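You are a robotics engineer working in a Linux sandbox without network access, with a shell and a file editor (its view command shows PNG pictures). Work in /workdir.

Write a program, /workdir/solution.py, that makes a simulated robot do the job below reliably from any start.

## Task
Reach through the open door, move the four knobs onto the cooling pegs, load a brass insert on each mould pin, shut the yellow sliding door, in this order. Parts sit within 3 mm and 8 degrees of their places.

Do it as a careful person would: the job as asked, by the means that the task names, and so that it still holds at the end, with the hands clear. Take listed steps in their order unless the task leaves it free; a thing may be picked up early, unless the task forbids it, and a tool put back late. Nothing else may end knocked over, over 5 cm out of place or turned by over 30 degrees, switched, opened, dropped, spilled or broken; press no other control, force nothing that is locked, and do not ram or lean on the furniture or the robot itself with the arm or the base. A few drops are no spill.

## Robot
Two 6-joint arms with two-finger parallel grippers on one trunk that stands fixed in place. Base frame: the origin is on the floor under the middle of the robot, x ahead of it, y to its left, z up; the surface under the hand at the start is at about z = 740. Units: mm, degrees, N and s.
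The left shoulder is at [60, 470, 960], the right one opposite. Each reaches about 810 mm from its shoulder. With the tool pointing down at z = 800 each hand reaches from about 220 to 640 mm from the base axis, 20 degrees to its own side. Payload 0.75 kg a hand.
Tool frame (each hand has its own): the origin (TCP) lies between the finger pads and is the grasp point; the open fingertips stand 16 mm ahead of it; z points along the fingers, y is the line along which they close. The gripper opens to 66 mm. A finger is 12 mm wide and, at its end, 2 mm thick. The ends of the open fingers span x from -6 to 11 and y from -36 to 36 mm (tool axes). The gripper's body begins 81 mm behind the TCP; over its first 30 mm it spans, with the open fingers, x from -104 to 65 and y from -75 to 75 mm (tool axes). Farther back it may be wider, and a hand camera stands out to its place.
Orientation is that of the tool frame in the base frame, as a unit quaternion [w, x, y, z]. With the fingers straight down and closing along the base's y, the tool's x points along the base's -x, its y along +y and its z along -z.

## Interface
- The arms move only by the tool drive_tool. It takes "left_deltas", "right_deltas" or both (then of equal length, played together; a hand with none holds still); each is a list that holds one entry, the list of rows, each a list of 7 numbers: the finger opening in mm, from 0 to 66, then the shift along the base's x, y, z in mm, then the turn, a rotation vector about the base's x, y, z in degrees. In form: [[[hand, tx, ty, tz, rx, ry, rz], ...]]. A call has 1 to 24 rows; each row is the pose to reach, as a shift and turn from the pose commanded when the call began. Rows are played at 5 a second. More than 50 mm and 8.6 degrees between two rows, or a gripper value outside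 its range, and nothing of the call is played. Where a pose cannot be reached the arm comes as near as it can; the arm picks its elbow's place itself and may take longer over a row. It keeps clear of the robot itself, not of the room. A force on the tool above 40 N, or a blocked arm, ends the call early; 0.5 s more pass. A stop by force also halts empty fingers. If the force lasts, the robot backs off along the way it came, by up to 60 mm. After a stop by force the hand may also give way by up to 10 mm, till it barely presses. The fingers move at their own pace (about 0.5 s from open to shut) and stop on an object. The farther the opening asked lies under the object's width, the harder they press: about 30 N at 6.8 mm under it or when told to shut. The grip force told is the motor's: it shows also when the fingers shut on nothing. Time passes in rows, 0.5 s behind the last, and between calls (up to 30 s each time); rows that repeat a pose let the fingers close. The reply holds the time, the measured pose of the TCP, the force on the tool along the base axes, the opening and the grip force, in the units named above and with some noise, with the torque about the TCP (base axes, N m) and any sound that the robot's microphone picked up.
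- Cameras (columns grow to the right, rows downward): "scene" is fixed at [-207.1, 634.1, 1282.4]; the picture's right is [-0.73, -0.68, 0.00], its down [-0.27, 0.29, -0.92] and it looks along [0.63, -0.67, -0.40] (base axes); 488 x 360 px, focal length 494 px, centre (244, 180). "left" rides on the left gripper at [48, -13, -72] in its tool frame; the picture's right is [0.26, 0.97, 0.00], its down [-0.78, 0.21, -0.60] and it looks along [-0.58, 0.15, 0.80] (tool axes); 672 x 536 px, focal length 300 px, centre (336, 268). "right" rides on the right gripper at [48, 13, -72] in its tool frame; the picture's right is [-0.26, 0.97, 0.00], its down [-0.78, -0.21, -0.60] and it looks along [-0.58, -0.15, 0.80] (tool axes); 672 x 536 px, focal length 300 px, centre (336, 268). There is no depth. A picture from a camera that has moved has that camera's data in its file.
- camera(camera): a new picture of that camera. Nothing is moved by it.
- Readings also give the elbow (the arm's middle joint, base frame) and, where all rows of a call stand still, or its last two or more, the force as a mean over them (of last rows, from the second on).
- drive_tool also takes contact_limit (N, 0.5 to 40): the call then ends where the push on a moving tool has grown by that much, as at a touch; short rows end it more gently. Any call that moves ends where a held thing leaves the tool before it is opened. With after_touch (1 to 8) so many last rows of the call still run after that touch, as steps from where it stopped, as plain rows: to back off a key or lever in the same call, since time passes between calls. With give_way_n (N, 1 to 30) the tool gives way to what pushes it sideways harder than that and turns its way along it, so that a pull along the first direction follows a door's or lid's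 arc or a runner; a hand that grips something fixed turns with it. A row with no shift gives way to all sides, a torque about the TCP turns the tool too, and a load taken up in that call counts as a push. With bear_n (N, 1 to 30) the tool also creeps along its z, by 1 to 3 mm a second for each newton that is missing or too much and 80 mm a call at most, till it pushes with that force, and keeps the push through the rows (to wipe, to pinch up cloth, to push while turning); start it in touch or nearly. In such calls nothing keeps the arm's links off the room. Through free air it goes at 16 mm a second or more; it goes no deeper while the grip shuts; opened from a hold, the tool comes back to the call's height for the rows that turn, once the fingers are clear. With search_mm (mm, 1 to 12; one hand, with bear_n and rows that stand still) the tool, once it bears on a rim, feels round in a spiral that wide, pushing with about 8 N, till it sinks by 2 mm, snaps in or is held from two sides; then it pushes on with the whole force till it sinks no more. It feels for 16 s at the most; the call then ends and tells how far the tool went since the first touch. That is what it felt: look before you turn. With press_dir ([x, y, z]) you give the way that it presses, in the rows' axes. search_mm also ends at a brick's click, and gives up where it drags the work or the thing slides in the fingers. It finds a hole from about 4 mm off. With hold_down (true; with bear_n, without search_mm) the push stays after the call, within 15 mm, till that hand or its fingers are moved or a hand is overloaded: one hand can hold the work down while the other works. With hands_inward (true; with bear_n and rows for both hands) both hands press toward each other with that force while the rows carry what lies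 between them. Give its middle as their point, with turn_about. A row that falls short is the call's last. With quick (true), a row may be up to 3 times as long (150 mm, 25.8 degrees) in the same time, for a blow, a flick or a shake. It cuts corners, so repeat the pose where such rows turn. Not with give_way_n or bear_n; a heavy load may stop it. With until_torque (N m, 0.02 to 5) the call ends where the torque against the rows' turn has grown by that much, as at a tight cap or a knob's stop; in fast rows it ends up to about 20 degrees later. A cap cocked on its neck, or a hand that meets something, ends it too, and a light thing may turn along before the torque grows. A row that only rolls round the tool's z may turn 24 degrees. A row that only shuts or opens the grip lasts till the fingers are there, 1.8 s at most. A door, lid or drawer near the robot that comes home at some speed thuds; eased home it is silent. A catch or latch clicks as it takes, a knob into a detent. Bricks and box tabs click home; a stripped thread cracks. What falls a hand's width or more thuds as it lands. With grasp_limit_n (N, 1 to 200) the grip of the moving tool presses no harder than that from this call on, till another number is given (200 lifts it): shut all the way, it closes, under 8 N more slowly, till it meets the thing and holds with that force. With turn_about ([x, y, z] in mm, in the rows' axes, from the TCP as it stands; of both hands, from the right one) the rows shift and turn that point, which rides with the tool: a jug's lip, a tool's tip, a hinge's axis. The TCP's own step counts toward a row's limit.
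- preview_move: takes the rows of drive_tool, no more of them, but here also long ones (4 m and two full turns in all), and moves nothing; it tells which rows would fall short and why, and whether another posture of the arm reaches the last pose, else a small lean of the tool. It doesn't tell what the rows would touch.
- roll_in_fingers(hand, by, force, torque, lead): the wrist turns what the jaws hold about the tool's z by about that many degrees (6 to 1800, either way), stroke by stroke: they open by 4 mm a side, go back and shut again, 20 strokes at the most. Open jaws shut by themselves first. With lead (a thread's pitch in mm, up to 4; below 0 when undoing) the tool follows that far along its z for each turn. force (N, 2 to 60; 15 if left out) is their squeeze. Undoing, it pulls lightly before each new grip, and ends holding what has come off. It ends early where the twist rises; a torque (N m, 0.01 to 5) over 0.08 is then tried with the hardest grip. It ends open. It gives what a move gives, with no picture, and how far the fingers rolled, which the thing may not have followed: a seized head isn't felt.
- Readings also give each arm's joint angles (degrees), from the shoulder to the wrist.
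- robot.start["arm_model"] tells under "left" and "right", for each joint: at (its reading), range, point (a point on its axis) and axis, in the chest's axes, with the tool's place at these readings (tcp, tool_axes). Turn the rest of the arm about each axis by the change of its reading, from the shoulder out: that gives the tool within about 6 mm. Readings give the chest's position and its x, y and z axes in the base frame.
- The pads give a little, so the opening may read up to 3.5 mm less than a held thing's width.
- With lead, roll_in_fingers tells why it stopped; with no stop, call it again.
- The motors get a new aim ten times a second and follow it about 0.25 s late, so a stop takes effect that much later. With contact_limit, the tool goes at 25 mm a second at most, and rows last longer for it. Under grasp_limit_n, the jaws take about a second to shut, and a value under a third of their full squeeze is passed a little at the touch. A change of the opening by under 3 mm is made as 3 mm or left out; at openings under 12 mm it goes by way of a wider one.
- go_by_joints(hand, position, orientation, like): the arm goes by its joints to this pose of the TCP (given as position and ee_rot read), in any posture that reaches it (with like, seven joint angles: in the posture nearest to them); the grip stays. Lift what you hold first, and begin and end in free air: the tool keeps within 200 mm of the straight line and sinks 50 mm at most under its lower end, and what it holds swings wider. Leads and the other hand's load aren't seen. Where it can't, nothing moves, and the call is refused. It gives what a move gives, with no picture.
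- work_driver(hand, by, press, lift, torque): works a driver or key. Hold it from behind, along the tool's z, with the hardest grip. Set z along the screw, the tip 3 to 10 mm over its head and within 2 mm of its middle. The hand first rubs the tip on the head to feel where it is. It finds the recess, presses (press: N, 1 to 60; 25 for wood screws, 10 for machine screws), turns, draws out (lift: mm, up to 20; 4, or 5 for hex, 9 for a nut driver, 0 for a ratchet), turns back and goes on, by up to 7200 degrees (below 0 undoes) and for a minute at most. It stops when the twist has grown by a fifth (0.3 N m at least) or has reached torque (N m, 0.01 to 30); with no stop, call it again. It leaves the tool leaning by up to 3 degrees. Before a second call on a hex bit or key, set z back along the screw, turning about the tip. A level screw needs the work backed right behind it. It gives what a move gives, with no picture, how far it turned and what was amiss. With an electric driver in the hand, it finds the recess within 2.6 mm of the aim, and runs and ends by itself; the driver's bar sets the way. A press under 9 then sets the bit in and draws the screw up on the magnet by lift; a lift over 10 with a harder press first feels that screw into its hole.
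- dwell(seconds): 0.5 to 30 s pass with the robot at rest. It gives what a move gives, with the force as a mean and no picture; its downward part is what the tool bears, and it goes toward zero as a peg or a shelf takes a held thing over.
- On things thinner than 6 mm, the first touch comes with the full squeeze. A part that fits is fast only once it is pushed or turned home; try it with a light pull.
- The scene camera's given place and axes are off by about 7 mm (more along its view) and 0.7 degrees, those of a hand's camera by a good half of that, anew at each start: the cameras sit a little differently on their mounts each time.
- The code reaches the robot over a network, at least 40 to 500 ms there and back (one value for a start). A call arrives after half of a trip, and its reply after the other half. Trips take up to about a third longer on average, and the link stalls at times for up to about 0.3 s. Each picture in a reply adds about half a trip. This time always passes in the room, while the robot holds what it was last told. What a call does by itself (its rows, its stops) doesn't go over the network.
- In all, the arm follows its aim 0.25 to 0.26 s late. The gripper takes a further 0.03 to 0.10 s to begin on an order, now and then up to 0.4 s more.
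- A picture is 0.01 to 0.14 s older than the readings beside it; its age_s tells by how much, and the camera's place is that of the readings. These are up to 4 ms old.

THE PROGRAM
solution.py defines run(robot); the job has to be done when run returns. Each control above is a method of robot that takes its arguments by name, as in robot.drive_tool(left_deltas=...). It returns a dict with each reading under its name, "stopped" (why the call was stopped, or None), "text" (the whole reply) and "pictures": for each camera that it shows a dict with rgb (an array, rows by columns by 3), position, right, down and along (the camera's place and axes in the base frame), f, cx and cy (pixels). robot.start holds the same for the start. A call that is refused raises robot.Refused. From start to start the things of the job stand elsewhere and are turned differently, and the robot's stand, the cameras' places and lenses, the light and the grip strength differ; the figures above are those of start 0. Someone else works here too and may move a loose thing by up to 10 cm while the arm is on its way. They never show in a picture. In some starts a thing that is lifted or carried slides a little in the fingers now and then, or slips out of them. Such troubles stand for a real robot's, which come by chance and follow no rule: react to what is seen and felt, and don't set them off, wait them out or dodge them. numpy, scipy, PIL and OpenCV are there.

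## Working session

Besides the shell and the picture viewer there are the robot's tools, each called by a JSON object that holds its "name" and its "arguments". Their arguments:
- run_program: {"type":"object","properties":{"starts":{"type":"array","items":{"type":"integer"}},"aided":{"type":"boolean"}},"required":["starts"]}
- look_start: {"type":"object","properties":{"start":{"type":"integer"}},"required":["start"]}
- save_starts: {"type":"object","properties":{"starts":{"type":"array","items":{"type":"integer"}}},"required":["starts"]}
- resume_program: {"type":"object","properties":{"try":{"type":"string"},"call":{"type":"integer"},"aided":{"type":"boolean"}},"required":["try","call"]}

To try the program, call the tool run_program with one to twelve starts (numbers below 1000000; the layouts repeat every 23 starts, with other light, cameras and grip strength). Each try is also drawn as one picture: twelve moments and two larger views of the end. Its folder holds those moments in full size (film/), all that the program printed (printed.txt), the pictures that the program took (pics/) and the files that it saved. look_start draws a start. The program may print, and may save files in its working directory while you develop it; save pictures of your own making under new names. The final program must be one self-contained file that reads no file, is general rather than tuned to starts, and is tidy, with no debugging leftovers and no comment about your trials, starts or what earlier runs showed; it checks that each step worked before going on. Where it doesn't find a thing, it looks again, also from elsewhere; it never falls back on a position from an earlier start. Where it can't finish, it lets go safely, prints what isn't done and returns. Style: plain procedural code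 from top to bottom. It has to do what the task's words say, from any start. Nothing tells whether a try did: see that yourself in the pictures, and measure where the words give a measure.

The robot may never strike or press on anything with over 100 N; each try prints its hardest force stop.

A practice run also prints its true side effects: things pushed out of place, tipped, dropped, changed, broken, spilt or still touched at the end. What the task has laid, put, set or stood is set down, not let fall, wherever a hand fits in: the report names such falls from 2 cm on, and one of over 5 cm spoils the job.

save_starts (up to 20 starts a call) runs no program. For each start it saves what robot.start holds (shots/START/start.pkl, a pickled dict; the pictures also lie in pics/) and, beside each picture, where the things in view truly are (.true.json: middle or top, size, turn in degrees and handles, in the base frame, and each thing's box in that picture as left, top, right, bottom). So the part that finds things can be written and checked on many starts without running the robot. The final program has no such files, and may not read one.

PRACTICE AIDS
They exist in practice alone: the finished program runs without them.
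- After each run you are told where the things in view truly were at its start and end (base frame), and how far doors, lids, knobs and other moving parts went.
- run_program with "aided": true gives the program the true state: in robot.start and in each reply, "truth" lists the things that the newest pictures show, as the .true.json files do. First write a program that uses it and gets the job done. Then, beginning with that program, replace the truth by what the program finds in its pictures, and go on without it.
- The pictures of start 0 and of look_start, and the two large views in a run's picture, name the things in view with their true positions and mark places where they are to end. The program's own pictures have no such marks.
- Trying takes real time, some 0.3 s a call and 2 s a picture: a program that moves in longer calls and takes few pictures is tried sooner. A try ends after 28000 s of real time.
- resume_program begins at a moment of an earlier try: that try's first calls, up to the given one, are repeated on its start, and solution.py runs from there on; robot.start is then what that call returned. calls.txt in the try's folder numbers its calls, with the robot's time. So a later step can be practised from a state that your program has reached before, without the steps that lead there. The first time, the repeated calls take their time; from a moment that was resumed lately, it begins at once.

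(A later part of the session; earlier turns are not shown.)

```bash
cd /workdir; ls; wc -l src/*.py dev/*.py; cat /tmp/a.txt /tmp/b.txt | tail -150
```

```text
__pycache__
build.sh
dev
pics
runs
shots
solution.py
src
start0
tab.py
   738 src/p1.py
   277 src/p2.py
   255 src/p3.py
   165 src/p4.py
   494 src/p5.py
    84 dev/ba.py
    35 dev/base0.py
    40 dev/base1.py
    63 dev/dbg.py
    18 dev/e1.py
    24 dev/e2.py
    31 dev/e3.py
    17 dev/e4.py
    18 dev/e5.py
    23 dev/e6.py
    58 dev/geo.py
    19 dev/kin.py
    19 dev/lv.py
    15 dev/mont.py
    21 dev/off.py
    12 dev/plot.py
    29 dev/rp.py
    26 dev/sv.py
    31 dev/t1.py
    23 dev/t10.py
    31 dev/t11.py
    19 dev/t12.py
    17 dev/t13.py
    36 dev/t14.py
    42 dev/t15.py
    19 dev/t16.py
    18 dev/t17.py
     5 dev/t18.py
    15 dev/t19.py
    16 dev/t2.py
    19 dev/t20.py
    34 dev/t21.py
     6 dev/t22.py
    43 dev/t23.py
     9 dev/t24.py
    17 dev/t25.py
    12 dev/t26.py
    10 dev/t27.py
    16 dev/t28.py
    12 dev/t29.py
    12 dev/t3.py
     9 dev/t30.py
    30 dev/t31.py
    28 dev/t32.py
    13 dev/t4.py
     8 dev/t5.py
     7 dev/t6.py
    20 dev/t7.py
    23 dev/t8.py
    24 dev/t9.py
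  3105 total
  knob   right [-16  39 849] (40, 20) [-1 57  2] -> cooling (-193.0, -155.0) 0 (110, 20) [ 125   30   42 -108] cost 2.1 0.8s go 2 0.3s carry 2 0.5s 
  knob   right [ 42 -43 849] (30, 20) [-1 57  3] -> cooling (-193.0, -225.0) 0 (-50, 20) [132 -31  42 114] cost 2.2 0.5s go 2 0.9s carry 3 5.1s 
  knob   right [ 42  44 849] (40, 20) [ 1 70 -2] -> cooling (-193.0, -295.0) 0 (-30, 20) [145 -39  27  89] cost 5.7 0.2s go 3 1.0s carry NOPATH 13.6s 
  insert right [-137  -36  749] (40, 10) [-1 40  6] -> mould (-42.2, -43.6) 0 (40, 10) [75  1 63 -4] cost 0.2 1.4s go 3 2.3s carry 2 0.2s 
  insert right [-119  146  749] (30, 25) [-18  44  40] -> mould (42.2, -43.6) 0 (30, 25) [71 -1 48  3] cost 1.7 1.0s go 2 0.3s carry 2 0.1s 
  insert right [-217  193  761] (50, 25) [-12  40  26] -> mould (42.2, 43.6) 0 (40, 25) [48  1 59 -2] cost 2.4 0.8s go 2 1.0s carry 2 2.2s 
  insert left  [-220  326  749] (80, 35) [-23  75 151] -> mould (-42.2, 43.6) 0 (-50, 35) [48 -2 47  3] cost 5.0 0.5s go 1 0.0s carry 2 4.3s 
== 5 [ 525.  -110.4] 7
  knob   right [-42 -44 849] (40, 5) [ 0 71 -3] -> cooling (-193.0, -85.0) 0 (50, 5) [114   1  41  -5] cost 0.6 1.2s go 2 0.4s carry 2 0.2s 
  knob   right [-42  43 849] (40, 15) [-1 63  4] -> cooling (-193.0, -155.0) 0 (110, 15) [124  23  41 -99] cost 1.8 0.8s go 2 0.3s carry 2 0.1s 
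  knob   right [ 42 -44 849] (30, 20) [-1 57  3] -> cooling (-193.0, -225.0) 0 (-50, 20) [132 -31  42 114] cost 2.2 0.4s go 2 0.2s carry 3 5.9s 
  knob   right [ 24  25 849] (40, 20) [ 1 62 -2] -> cooling (-193.0, -295.0) 0 (-30, 20) [145 -39  27  89] cost 4.4 0.2s go 3 1.8s carry NOPATH 12.0s 
  insert right [-200   39  749] (60, 10) [ 1 42 -5] -> mould (-42.2, -43.6) 0 (40, 10) [75  1 63 -4] cost 0.1 1.1s go 2 0.5s carry 2 0.1s 
  insert left  [-215  318  749] (70, 35) [-27  71 146] -> mould (-42.2, 43.6) 0 (-50, 35) [48 -2 47  3] cost 5.0 0.6s go 1 0.0s carry 2 3.4s 
  insert right [-162   97  747] (0, 5) [-5 64 60] -> machine (-205, 10.0) 90 (60, 0) [93  0 54 -5] cost 31.2 2.2s go 1 0.0s carry 1 0.0s CHANGED
  insert right [-205   10  748] (-30, 50) [-51  72 133] -> mould (42.2, -43.6) 0 (-180, -40) [  82  -41   40 -113] cost 10.4 0.4s go 2 0.1s carry 2 0.4s 
== 6 [475.  -10.4] 8
  knob   left  [-17  24 849] (-50, 25) [ 1 49 -2] -> cooling (-193.0, -85.0) 0 (-60, 25) [71 -7 39 14] cost 1.4 1.2s go 3 8.8s carry 2 0.6s 
  knob   right [-42 -44 849] (50, 15) [ 1 59 -2] -> cooling (-193.0, -225.0) 0 (-30, 15) [128 -23  41 103] cost 1.7 0.8s go 2 3.4s carry 3 1.8s 
  knob   right [ 42 -44 849] (30, 20) [-5 62 16] -> cooling (-193.0, -295.0) 0 (-30, 20) [140 -35  36 109] cost 3.4 0.5s go 2 2.6s carry 2 10.4s 
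  knob   left  [ 42  43 849] (-20, 30) [-18  51  36] -> cooling (-193.0, -155.0) 0 (-70, 30) [50 -1 44  1] cost 3.7 0.3s go 3 10.1s carry 2 0.2s 
  insert right [-129   69  749] (60, 20) [-1 44  2] -> mould (-42.2, -43.6) 0 (50, 20) [78  1 51 -3] cost 0.9 1.2s go 2 2.5s carry 2 0.2s 
  insert left  [-127  159  749] (80, 25) [-18  75 144] -> mould (-42.2, 43.6) 0 (-50, 25) [79  0 45 -1] cost 2.3 0.7s go 3 7.0s carry 3 0.9s 
  insert left  [-148  193  749] (30, 35) [-46  53 128] -> mould (42.2, 43.6) 0 (-30, 35) [ 70 -15  39  26] cost 4.1 0.4s go 2 0.2s carry 2 0.9s 
  insert left  [-120  314  749] (10, 40) [-93  33 146] -> mould (42.2, -43.6) 0 (-50, 40) [51  1 39 -2] cost 6.8 0.2s go NOPATH 8.4s carry NOPATH 10.4s 
== 7 [475.  -60.4] 7
  knob   right [-42 -44 849] (40, 5) [ 0 70  5] -> cooling (-193.0, -85.0) 0 (60, 5) [113   1  42  -5] cost 0.6 1.1s go 3 2.6s carry 2 0.3s 
  knob   right [ 42 -44 849] (40, 15) [ 0 63 -2] -> cooling (-193.0, -155.0) 0 (-30, 15) [124 -22  43 104] cost 1.9 0.7s go 2 0.2s carry 2 0.2s 
  knob   right [-24  17 849] (70, 15) [  7  64 -27] -> cooling (-193.0, -225.0) 0 (-50, 15) [132 -22  43 116] cost 2.1 0.4s go 2 0.3s carry 3 1.9s 
  knob   right [ 42  43 849] (40, 20) [-2 68  6] -> cooling (-193.0, -295.0) 0 (-30, 20) [148 -38  32 105] cost 5.0 0.2s go 2 1.6s carry 3 9.8s 
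  insert right [-135  -74  749] (50, 5) [ 0 44  0] -> mould (-42.2, -43.6) 0 (40, 5) [71  0 70  5] cost 0.4 1.1s go 3 0.6s carry 2 0.1s 
  insert right [-151   97  749] (30, 20) [-16  46  47] -> mould (42.2, -43.6) 0 (40, 20) [68  1 55 -2] cost 1.1 0.7s go 2 0.1s carry 2 0.2s 
  insert left  [-83 171 763] (20, 45) [-56  58 121] -> mould (-42.2, 43.6) 0 (-20, 45) [ 79 -48  39  74] cost 11.2 2.6s go 2 8.7s carry 2 0.1s 
== 8 [475.  -10.4] 8
  knob   right [-42 -44 849] (50, 5) [ 0 76 -2] -> cooling (-193.0, -155.0) 0 (50, 5) [117  -1  40   5] cost 1.3 1.2s go 2 7.2s carry 2 0.2s 
  knob   left  [ 42  43 849] (-20, 25) [-13  59  32] -> cooling (-193.0, -85.0) 0 (-60, 25) [71 -7 39 14] cost 2.4 0.8s go NOPATH 9.8s carry 2 0.2s 
  knob   right [-23  18 849] (70, 20) [  8  63 -24] -> cooling (-193.0, -225.0) 0 (-30, 20) [128 -30  43 112] cost 3.0 0.4s go NOPATH 8.1s carry 3 4.3s 
  knob   right [ 42 -44 849] (30, 20) [-5 62 16] -> cooling (-193.0, -295.0) 0 (-30, 20) [140 -35  36 109] cost 3.4 0.2s go 2 0.3s carry 3 6.3s 
  insert right [-140   65  749] (60, 20) [-1 43  4] -> mould (-42.2, -43.6) 0 (50, 20) [78  1 51 -3] cost 0.6 1.2s go 2 0.8s carry 2 0.1s 
  insert left  [-120  101  749] (-50, 10) [-1 42  3] -> mould (-42.2, 43.6) 0 (-50, 10) [57  0 71 -1] cost 1.0 0.8s go 3 4.0s carry 2 0.3s 
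  insert left  [-116  162  749] (40, 35) [-39  62 126] -> mould (42.2, 43.6) 0 (-30, 35) [ 70 -15  39  26] cost 3.9 0.4s go 2 0.1s carry 2 1.9s 
  insert left  [-159  260  749] (0, 40) [-91  34 145] -> mould (42.2, -43.6) 0 (-50, 40) [51  1 39 -2] cost 7.1 0.2s go 3 5.7s carry 3 7.8s 
== 9 [475.  -10.4] 8
  knob   left  [-20  30 849] (-50, 25) [ 1 48 -2] -> cooling (-193.0, -85.0) 0 (-60, 25) [71 -7 39 14] cost 1.4 1.2s go 3 8.7s carry 2 0.1s 
  knob   right [-42 -44 849] (50, 15) [ 1 59 -2] -> cooling (-193.0, -225.0) 0 (-30, 15) [128 -23  41 103] cost 1.7 0.8s go 2 7.1s carry 2 1.5s 
  knob   right [ 42 -44 849] (30, 20) [-5 62 16] -> cooling (-193.0, -295.0) 0 (-30, 20) [140 -35  36 109] cost 3.4 0.5s go 2 0.9s carry 2 9.1s 
  knob   left  [ 42  43 849] (-20, 30) [-18  51  36] -> cooling (-193.0, -155.0) 0 (-70, 30) [50 -1 44  1] cost 3.7 0.3s go NOPATH 11.4s carry 2 0.3s 
  insert left  [-137  -63  749] (-60, 20) [-2 46  4] -> mould (-42.2, 43.6) 0 (-50, 20) [72  0 53 -1] cost 1.1 1.3s go 2 0.1s carry 2 0.1s 
  insert right [ -81 -110  763] (0, 25) [-33  39  79] -> mould (42.2, -43.6) 0 (40, 25) [63 -1 52  3] cost 2.3 0.8s go 2 2.6s carry 2 1.9s 
  insert left  [-214  327  749] (-160, 25) [  21   54 -152] -> mould (42.2, 43.6) 0 (-20, 25) [ 52 -13  60  32] cost 3.7 0.6s go 1 0.0s carry NOPATH 11.3s 
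  insert right [-100  -13  749] (0, 15) [-16  56  68] -> mould (-42.2, -43.6) 0 (50, 15) [71  1 59 -2] cost 9.9 0.4s go 2 6.5s carry 2 0.5s 
== 10 [475.  -60.4] 6
  knob   right [-42 -44 849] (40, 5) [ 0 70  5] -> cooling (-193.0, -85.0) 0 (60, 5) [113   1  42  -5] cost 0.6 1.4s go 3 3.0s carry 2 0.2s 
  knob   right [-42  43 849] (50, 20) [ 0 55  1] -> cooling (-193.0, -225.0) 0 (-40, 20) [134 -31  42 117] cost 2.0 0.8s go 2 0.3s carry 3 3.4s 
  knob   right [ 42  43 849] (40, 25) [-3 57  6] -> cooling (-193.0, -155.0) 0 (-40, 25) [121 -32  52 126] cost 3.3 0.4s go 2 0.4s carry 2 0.4s 
  knob   right [ 20 -18 849] (10, 20) [-13  61  41] -> cooling (-193.0, -295.0) 0 (-30, 20) [148 -38  32 105] cost 3.7 0.2s go 2 0.2s carry NOPATH 10.3s 
  insert right [-134  -59  749] (30, 10) [-6 39 27] -> mould (-42.2, -43.6) 0 (40, 10) [77 -1 62  5] cost 0.3 1.1s go 3 0.9s carry 2 0.2s 
  insert right [-194   -3  749] (60, 10) [ 0 40  2] -> mould (42.2, -43.6) 0 (40, 10) [51  0 74 -1] cost 1.2 0.7s go 2 0.1s carry 2 0.2s 
== 11 [475.   89.6] 8
== 12 [475.  -10.4] 8
  knob   left  [-42  43 849] (-50, 20) [ 0 53 -1] -> cooling (-193.0, -85.0) 0 (-70, 20) [65  1 48 -2] cost 1.1 1.7s go 3 10.9s carry 2 0.2s 
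  knob   right [-42 -44 849] (50, 5) [ 0 76 -2] -> cooling (-193.0, -155.0) 0 (50, 5) [117  -1  41   4] cost 1.3 1.1s go 2 4.6s carry 2 0.2s 
  knob   right [ 42 -44 849] (40, 25) [-1 51  3] -> cooling (-193.0, -225.0) 0 (-50, 25) [122 -29  54 131] cost 2.7 0.5s go 2 0.1s carry 2 3.9s 
  knob   right [ 18  23 849] (50, 25) [ 1 58 -3] -> cooling (-193.0, -295.0) 0 (-30, 25) [141 -43  38 120] cost 4.7 0.2s go 2 0.5s carry 3 8.7s 
  insert right [-188  -24  749] (90, 15) [ 12  39 -39] -> mould (-42.2, -43.6) 0 (50, 15) [71  1 60 -2] cost 0.6 1.7s go 2 0.3s carry 2 0.1s 
  insert right [-125   50  749] (50, 20) [-6 42 15] -> mould (42.2, -43.6) 0 (30, 20) [53 -5 63 15] cost 1.6 1.1s go 2 0.4s carry 2 0.5s 
  insert left  [-153  110  749] (0, 25) [-37  40  92] -> mould (42.2, 43.6) 0 (-20, 25) [ 52 -13  60  32] cost 3.2 0.8s go 3 3.7s carry 2 0.4s 
  insert left  [-123  170  747] (-90, -25) [-15  78 -30] -> mould (-42.2, 43.6) 0 (10, 65) [ 78 -73  68 116] cost 9.4 0.4s go 2 0.2s carry 2 0.2s 
== 13 [475.  -10.4] 8
  knob   left  [-42  43 849] (-50, 20) [ 0 53 -1] -> cooling (-193.0, -85.0) 0 (-70, 20) [65  1 48 -2] cost 1.1 1.4s go 3 10.3s carry 2 0.2s 
  knob   right [-16 -25 849] (50, 20) [ 1 55 -3] -> cooling (-193.0, -225.0) 0 (-30, 20) [128 -30  43 112] cost 2.2 0.9s go 2 8.5s carry 2 3.9s 
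  knob   right [ 42 -44 849] (30, 20) [-5 62 16] -> cooling (-193.0, -295.0) 0 (-30, 20) [140 -35  36 109] cost 3.4 0.5s go 2 0.3s carry 3 10.5s 
  knob   left  [ 42  43 849] (-20, 30) [-18  51  36] -> cooling (-193.0, -155.0) 0 (-70, 30) [50 -1 44  1] cost 3.7 0.3s go NOPATH 11.6s carry 2 0.2s 
  insert right [-198   34  749] (70, 15) [ 2 42 -5] -> mould (-42.2, -43.6) 0 (50, 15) [71  1 59 -2] cost 0.5 1.5s go 2 0.1s carry 2 0.1s 
  insert left  [-154  127  749] (-20, 10) [-9 40 43] -> mould (-42.2, 43.6) 0 (-50, 10) [57  0 71 -1] cost 1.3 1.0s go 2 2.9s carry 2 0.3s 
  insert left  [-195  314  749] (90, 25) [-19  57 152] -> mould (42.2, 43.6) 0 (-20, 25) [ 52 -13  60  32] cost 3.5 0.5s go NOPATH 8.5s carry NOPATH 8.5s 
  insert left  [-124  311  749] (10, 40) [-92  34 146] -> mould (42.2, -43.6) 0 (-50, 40) [51  1 39 -2] cost 6.7 0.2s go NOPATH 9.3s carry NOPATH 10.5s 
== 14 [475.   39.6] 8
  knob   left  [-42  43 849] (-50, 15) [ 1 56 -5] -> cooling (-193.0, -85.0) 0 (-70, 15) [76  1 48 -4] cost 0.4 1.5s go 3 7.6s carry 2 0.2s 
  knob   left  [ 18  34 849] (-30, 25) [-8 47 19] -> cooling (-193.0, -155.0) 0 (-70, 25) [65  1 42 -1] cost 1.4 0.9s go 2 1.0s carry 2 0.1s 
  knob   right [-42 -44 849] (50, 20) [-1 56  2] -> cooling (-193.0, -225.0) 0 (-20, 20) [121 -30  43 105] cost 2.2 0.5s go NOPATH 8.8s carry 3 2.0s 
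  knob   right [ 42 -44 849] (30, 25) [-8 62 20] -> cooling (-193.0, -295.0) 0 (-20, 25) [135 -42  38 114] cost 4.5 0.2s go 2 0.3s carry 3 7.1s 
  insert left  [-114  105  749] (-20, 10) [-8 39 35] -> mould (-42.2, 43.6) 0 (-50, 10) [72  1 65 -4] cost 0.6 1.5s go 2 4.0s carry 2 0.4s 
  insert left  [-144  -16  749] (-60, 15) [ 1 40 -2] -> mould (42.2, 43.6) 0 (-30, 15) [54 -3 67 12] cost 1.1 1.0s go 2 0.1s carry 2 0.3s 
  insert right [-203   39  749] (70, 20) [ 1 42 -2] -> mould (-42.2, -43.6) 0 (50, 20) [64 -1 57  2] cost 1.2 0.6s go 2 0.5s carry 2 0.1s 
  insert left  [-107  307  749] (-180, -35) [-118   21  -31] -> mould (42.2, -43.6) 0 (120, -35) [ 62  15  42 155] cost 11.9 2.4s go 2 2.4s carry NOPATH 13.2s 
== 15 [475.  -10.4] 8
  knob   left  [-20  19 849] (-50, 25) [ 0 49 -1] -> cooling (-193.0, -85.0) 0 (-60, 25) [71 -7 39 14] cost 1.5 1.5s go 3 10.0s carry 2 0.3s 
  knob   right [-42 -44 849] (50, 15) [ 1 59 -2] -> cooling (-193.0, -225.0) 0 (-30, 15) [128 -23  41 103] cost 1.7 0.8s go 2 6.6s carry 2 3.3s 
  knob   right [ 42 -44 849] (30, 20) [-5 62 16] -> cooling (-193.0, -295.0) 0 (-30, 20) [140 -35  36 109] cost 3.4 0.5s go 3 2.4s carry 3 3.9s 
  knob   left  [ 42  43 849] (-20, 30) [-18  51  36] -> cooling (-193.0, -155.0) 0 (-70, 30) [50 -1 44  1] cost 3.7 0.4s go 3 11.7s carry 2 0.2s 
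  insert right [-126  -68  749] (50, 10) [-1 43  5] -> mould (-42.2, -43.6) 0 (50, 10) [64  0 68 -2] cost 0.7 1.4s go 2 0.8s carry 2 0.1s 
  insert left  [-150   92  749] (-40, 10) [-4 41 20] -> mould (-42.2, 43.6) 0 (-50, 10) [57  0 71 -1] cost 1.1 0.8s go 3 3.3s carry 2 0.2s 
  insert left  [-155  306  749] (30, 30) [-53  38 128] -> mould (42.2, 43.6) 0 (-20, 30) [ 60 -17  52  36] cost 4.0 0.4s go NOPATH 9.0s carry NOPATH 9.1s 
  insert right [-79  12 763] (0, 30) [-34  54  82] -> mould (42.2, -43.6) 0 (40, 30) [70 -2 43  4] cost 5.0 0.3s go 2 4.3s carry 2 0.5s 
== 16 [475.  -60.4] 8
  knob   right [-42 -44 849] (40, 5) [ 0 70  5] -> cooling (-193.0, -85.0) 0 (60, 5) [113   1  42  -5] cost 0.6 1.3s go 3 3.0s carry 2 0.3s 
  knob   right [ 42 -44 849] (40, 15) [ 0 63 -2] -> cooling (-193.0, -225.0) 0 (-50, 15) [132 -22  43 116] cost 2.0 0.8s go 2 0.3s carry 2 5.6s 
  knob   right [ 42  43 849] (40, 25) [-3 57  6] -> cooling (-193.0, -155.0) 0 (-40, 25) [121 -32  52 126] cost 3.3 0.6s go 3 2.8s carry 2 0.7s 
  knob   right [-19  21 849] (80, 20) [ 13  61 -42] -> cooling (-193.0, -295.0) 0 (-30, 20) [148 -38  32 105] cost 3.7 0.3s go 2 0.6s carry 2 9.2s 
  insert right [-211   37  749] (70, 10) [ 1 43 -6] -> mould (-42.2, -43.6) 0 (40, 10) [77 -1 62  5] cost 0.1 1.7s go 2 0.6s carry 2 0.1s 
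  insert left  [-162  317  749] (30, 25) [-41  39 119] -> mould (-42.2, 43.6) 0 (-50, 25) [65 -2 51  4] cost 2.8 1.0s go 2 0.4s carry NOPATH 8.7s 
  insert left  [-209  320  749] (90, 35) [-19  71 159] -> mould (42.2, 43.6) 0 (-30, 35) [ 53 -16  47  28] cost 4.7 0.5s go NOPATH 6.7s carry NOPATH 7.2s 
  insert right [-108  156  749] (10, 35) [-36  59  76] -> mould (42.2, -43.6) 0 (10, 35) [ 81 -30  41  54] cost 5.6 0.3s go 3 4.7s carry 2 0.1s 
== 17 [475.  -10.4] 7
  knob   right [-42 -44 849] (50, 15) [ 1 59 -2] -> cooling (-193.0, -225.0) 0 (-30, 15) [128 -23  41 103] cost 1.7 1.3s go 2 7.3s carry 3 2.0s 
  knob   left  [ 42  43 849] (-20, 25) [-13  59  32] -> cooling (-193.0, -85.0) 0 (-60, 25) [71 -7 39 14] cost 2.4 0.9s go NOPATH 10.5s carry 2 0.2s 
  knob   left  [-17  18 849] (-50, 30) [ 1 41 -1] -> cooling (-193.0, -155.0) 0 (-70, 30) [50 -1 44  1] cost 2.8 0.5s go 2 0.2s carry 2 0.1s 
  knob   right [ 42 -44 849] (30, 20) [-5 62 16] -> cooling (-193.0, -295.0) 0 (-30, 20) [140 -35  36 109] cost 3.6 0.2s go NOPATH 8.3s carry 3 8.1s 
  insert right [-125  -50  749] (30, 15) [-11  40  35] -> mould (-42.2, -43.6) 0 (50, 15) [71  1 59 -2] cost 0.5 1.1s go 2 0.5s carry 2 0.1s 
  insert left  [-77 140 763] (0, 30) [-44  36  89] -> mould (-42.2, 43.6) 0 (-30, 30) [ 83 -18  41  34] cost 6.4 0.7s go 3 9.2s carry 2 0.5s 
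  insert right [-174  -22  747] (84, 5) [  3  53 -25] -> machine (-205, 10.0) 90 (130, 0) [ 74   0  63 -64] cost 30.3 2.4s go 2 0.2s carry 1 0.0s CHANGED
  insert left  [-205   10  748] (-140, 50) [  56   67 -123] -> mould (42.2, 43.6) 0 (170, -40) [  69  -38   45 -117] cost 11.0 0.5s go 3 1.0s carry 2 0.8s 
== 18 [475.  -10.4] 8
  knob   left  [-22  23 849] (-50, 25) [ 0 48 -1] -> cooling (-193.0, -85.0) 0 (-60, 25) [71 -7 39 14] cost 1.4 1.2s go 3 10.0s carry 2 0.6s 
  knob   right [-42 -44 849] (50, 15) [ 1 59 -2] -> cooling (-193.0, -225.0) 0 (-30, 15) [128 -23  41 103] cost 1.7 0.8s go 2 3.3s carry 3 1.7s 
  knob   right [ 42 -44 849] (30, 20) [-5 62 16] -> cooling (-193.0, -295.0) 0 (-30, 20) [140 -35  36 109] cost 3.4 0.5s go 2 2.1s carry 2 8.8s 
  knob   left  [ 42  43 849] (-20, 30) [-18  51  36] -> cooling (-193.0, -155.0) 0 (-70, 30) [50 -1 44  1] cost 3.7 0.3s go 3 10.6s carry 2 0.2s 
  insert left  [-159   90  749] (-10, 15) [-18  42  64] -> mould (-42.2, 43.6) 0 (-50, 15) [65  0 62 -1] cost 1.1 1.2s go 2 0.1s carry 2 0.2s 
  insert left  [-81 102 763] (0, 25) [-32  43  78] -> mould (-42.2, -43.6) 0 (-50, 25) [50 -3 58  6] cost 2.8 0.8s go 2 0.5s carry 2 0.5s 
  insert right [-120  163  749] (60, 35) [-5 36  9] -> mould (42.2, -43.6) 0 (20, 35) [ 72 -24  41  41] cost 4.4 0.4s go 3 5.2s carry 2 0.7s 
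  insert left  [-132  308  749] (10, 35) [-82  30 135] -> mould (42.2, 43.6) 0 (-30, 35) [ 70 -15  39  26] cost 5.6 0.2s go 2 0.5s carry NOPATH 8.2s 
== 19 [475.   39.6] 8
  knob   left  [-36  19 849] (-50, 20) [ 1 50 -4] -> cooling (-193.0, -85.0) 0 (-60, 20) [82 -4 40 10] cost 0.5 1.3s go NOPATH 7.9s carry 2 0.7s 
  knob   left  [ 42  43 849] (-30, 25) [-7 49 15] -> cooling (-193.0, -155.0) 0 (-70, 25) [64  1 42 -1] cost 1.5 0.8s go 2 0.5s carry 2 0.4s 
  knob   right [-42 -44 849] (50, 20) [-1 56  2] -> cooling (-193.0, -225.0) 0 (-20, 20) [121 -30  43 105] cost 2.1 0.5s go NOPATH 8.0s carry 2 0.9s 
  knob   right [ 42 -44 849] (30, 25) [-8 62 20] -> cooling (-193.0, -295.0) 0 (-30, 25) [132 -38  43 120] cost 4.5 0.2s go 2 0.3s carry 3 8.6s 
  insert right [-139  -75  749] (40, 15) [-8 40 25] -> mould (-42.2, -43.6) 0 (50, 15) [55  0 67  2] cost 1.1 1.3s go 2 0.3s carry 2 0.2s 
  insert left  [-154  -22  749] (-70, 15) [  4  40 -14] -> mould (42.2, 43.6) 0 (-30, 15) [54 -3 68 12] cost 1.3 1.0s go 2 2.0s carry 2 0.6s 
  insert left  [-164  159  749] (0, 5) [-6 39 54] -> mould (-42.2, 43.6) 0 (-50, 5) [65  0 73 -4] cost 2.5 0.6s go 2 0.5s carry 2 0.2s 
  insert left  [-182  250  761] (60, 30) [-33  55 140] -> mould (42.2, -43.6) 0 (-50, 30) [52  3 51 -6] cost 3.9 0.2s go 3 7.1s carry 3 6.1s 
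== 20 [ 525.  -110.4] 8
  knob   right [-42 -44 849] (40, 5) [ 0 70 -3] -> cooling (-193.0, -85.0) 0 (50, 5) [115   1  41  -5] cost 0.6 1.0s go 2 0.3s carry 2 0.2s 
  knob   right [-16  38 849] (40, 20) [-1 57  2] -> cooling (-193.0, -155.0) 0 (110, 20) [ 125   30   42 -108] cost 2.1 0.6s go 2 0.2s carry 2 0.4s 
  knob   right [ 42 -44 849] (30, 20) [-1 56  3] -> cooling (-193.0, -225.0) 0 (-60, 20) [130 -28  45 121] cost 2.2 0.4s go 3 0.9s carry 3 3.3s 
  knob   right [ 42  43 849] (40, 20) [ 1 70 -2] -> cooling (-193.0, -295.0) 0 (-30, 20) [145 -39  27  89] cost 5.6 0.2s go 3 0.9s carry NOPATH 11.6s 
  insert right [-192  130  761] (60, 15) [ 0 47  1] -> mould (-42.2, -43.6) 0 (40, 15) [82  1 55 -4] cost 0.2 1.2s go 2 1.1s carry 2 0.1s 
  insert right [-78 135 763] (0, 30) [-30  61  72] -> mould (42.2, -43.6) 0 (40, 30) [ 77   7  40 -14] cost 5.0 0.7s go 2 0.2s carry 3 1.5s 
  insert right [-233  313  749] (70, 45) [-2 22  3] -> mould (42.2, 43.6) 0 (10, 45) [ 69 -42  38  63] cost 7.9 0.5s go 2 4.8s carry 3 4.9s 
  insert left  [-115  259  749] (160, -35) [-75  17 -81] -> machine (-130.0, 100) 0 (170, -35) [ 78 -43  44 -96] cost 12.4 2.4s go 2 2.9s carry 3 5.6s 
  insert right [-130  100  749] (60, 20) [ 4 39 -9] -> mould (-42.2, 43.6) 0 (40, 20) [69 -2 55  5] cost 0.8 0.4s go 1 0.0s carry 2 0.2s 
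== 21 [475.  -10.4] 7
  knob   left  [-23  25 849] (-50, 25) [ 1 48 -1] -> cooling (-193.0, -85.0) 0 (-60, 25) [71 -7 39 14] cost 1.4 1.2s go 3 8.9s carry 2 0.5s 
  knob   right [-42 -44 849] (50, 15) [ 1 59 -2] -> cooling (-193.0, -225.0) 0 (-30, 15) [128 -23  41 103] cost 1.7 0.8s go NOPATH 8.3s carry 3 1.7s 
  knob   right [ 42 -44 849] (30, 20) [-5 62 16] -> cooling (-193.0, -295.0) 0 (-30, 20) [140 -35  36 109] cost 3.4 0.5s go 3 1.3s carry 3 4.5s 
  knob   left  [ 42  43 849] (-20, 30) [-18  51  36] -> cooling (-193.0, -155.0) 0 (-70, 30) [50 -1 44  1] cost 3.7 0.3s go 2 10.4s carry 2 0.1s 
  insert right [-118  -66  749] (40, 10) [-3 44 16] -> mould (-42.2, -43.6) 0 (50, 10) [64  0 68 -2] cost 0.7 1.1s go 2 2.3s carry 2 0.3s 
  insert left  [-191  331  749] (70, 15) [-21  42 130] -> mould (-42.2, 43.6) 0 (-50, 15) [65  0 62 -1] cost 2.1 0.6s go 2 0.1s carry NOPATH 8.7s 
  insert left  [-145  306  749] (20, 30) [-61  33 124] -> mould (42.2, 43.6) 0 (-20, 30) [ 60 -17  52  36] cost 4.7 0.3s go NOPATH 9.5s carry NOPATH 9.3s 
== 22 [475.   89.6] 8
```

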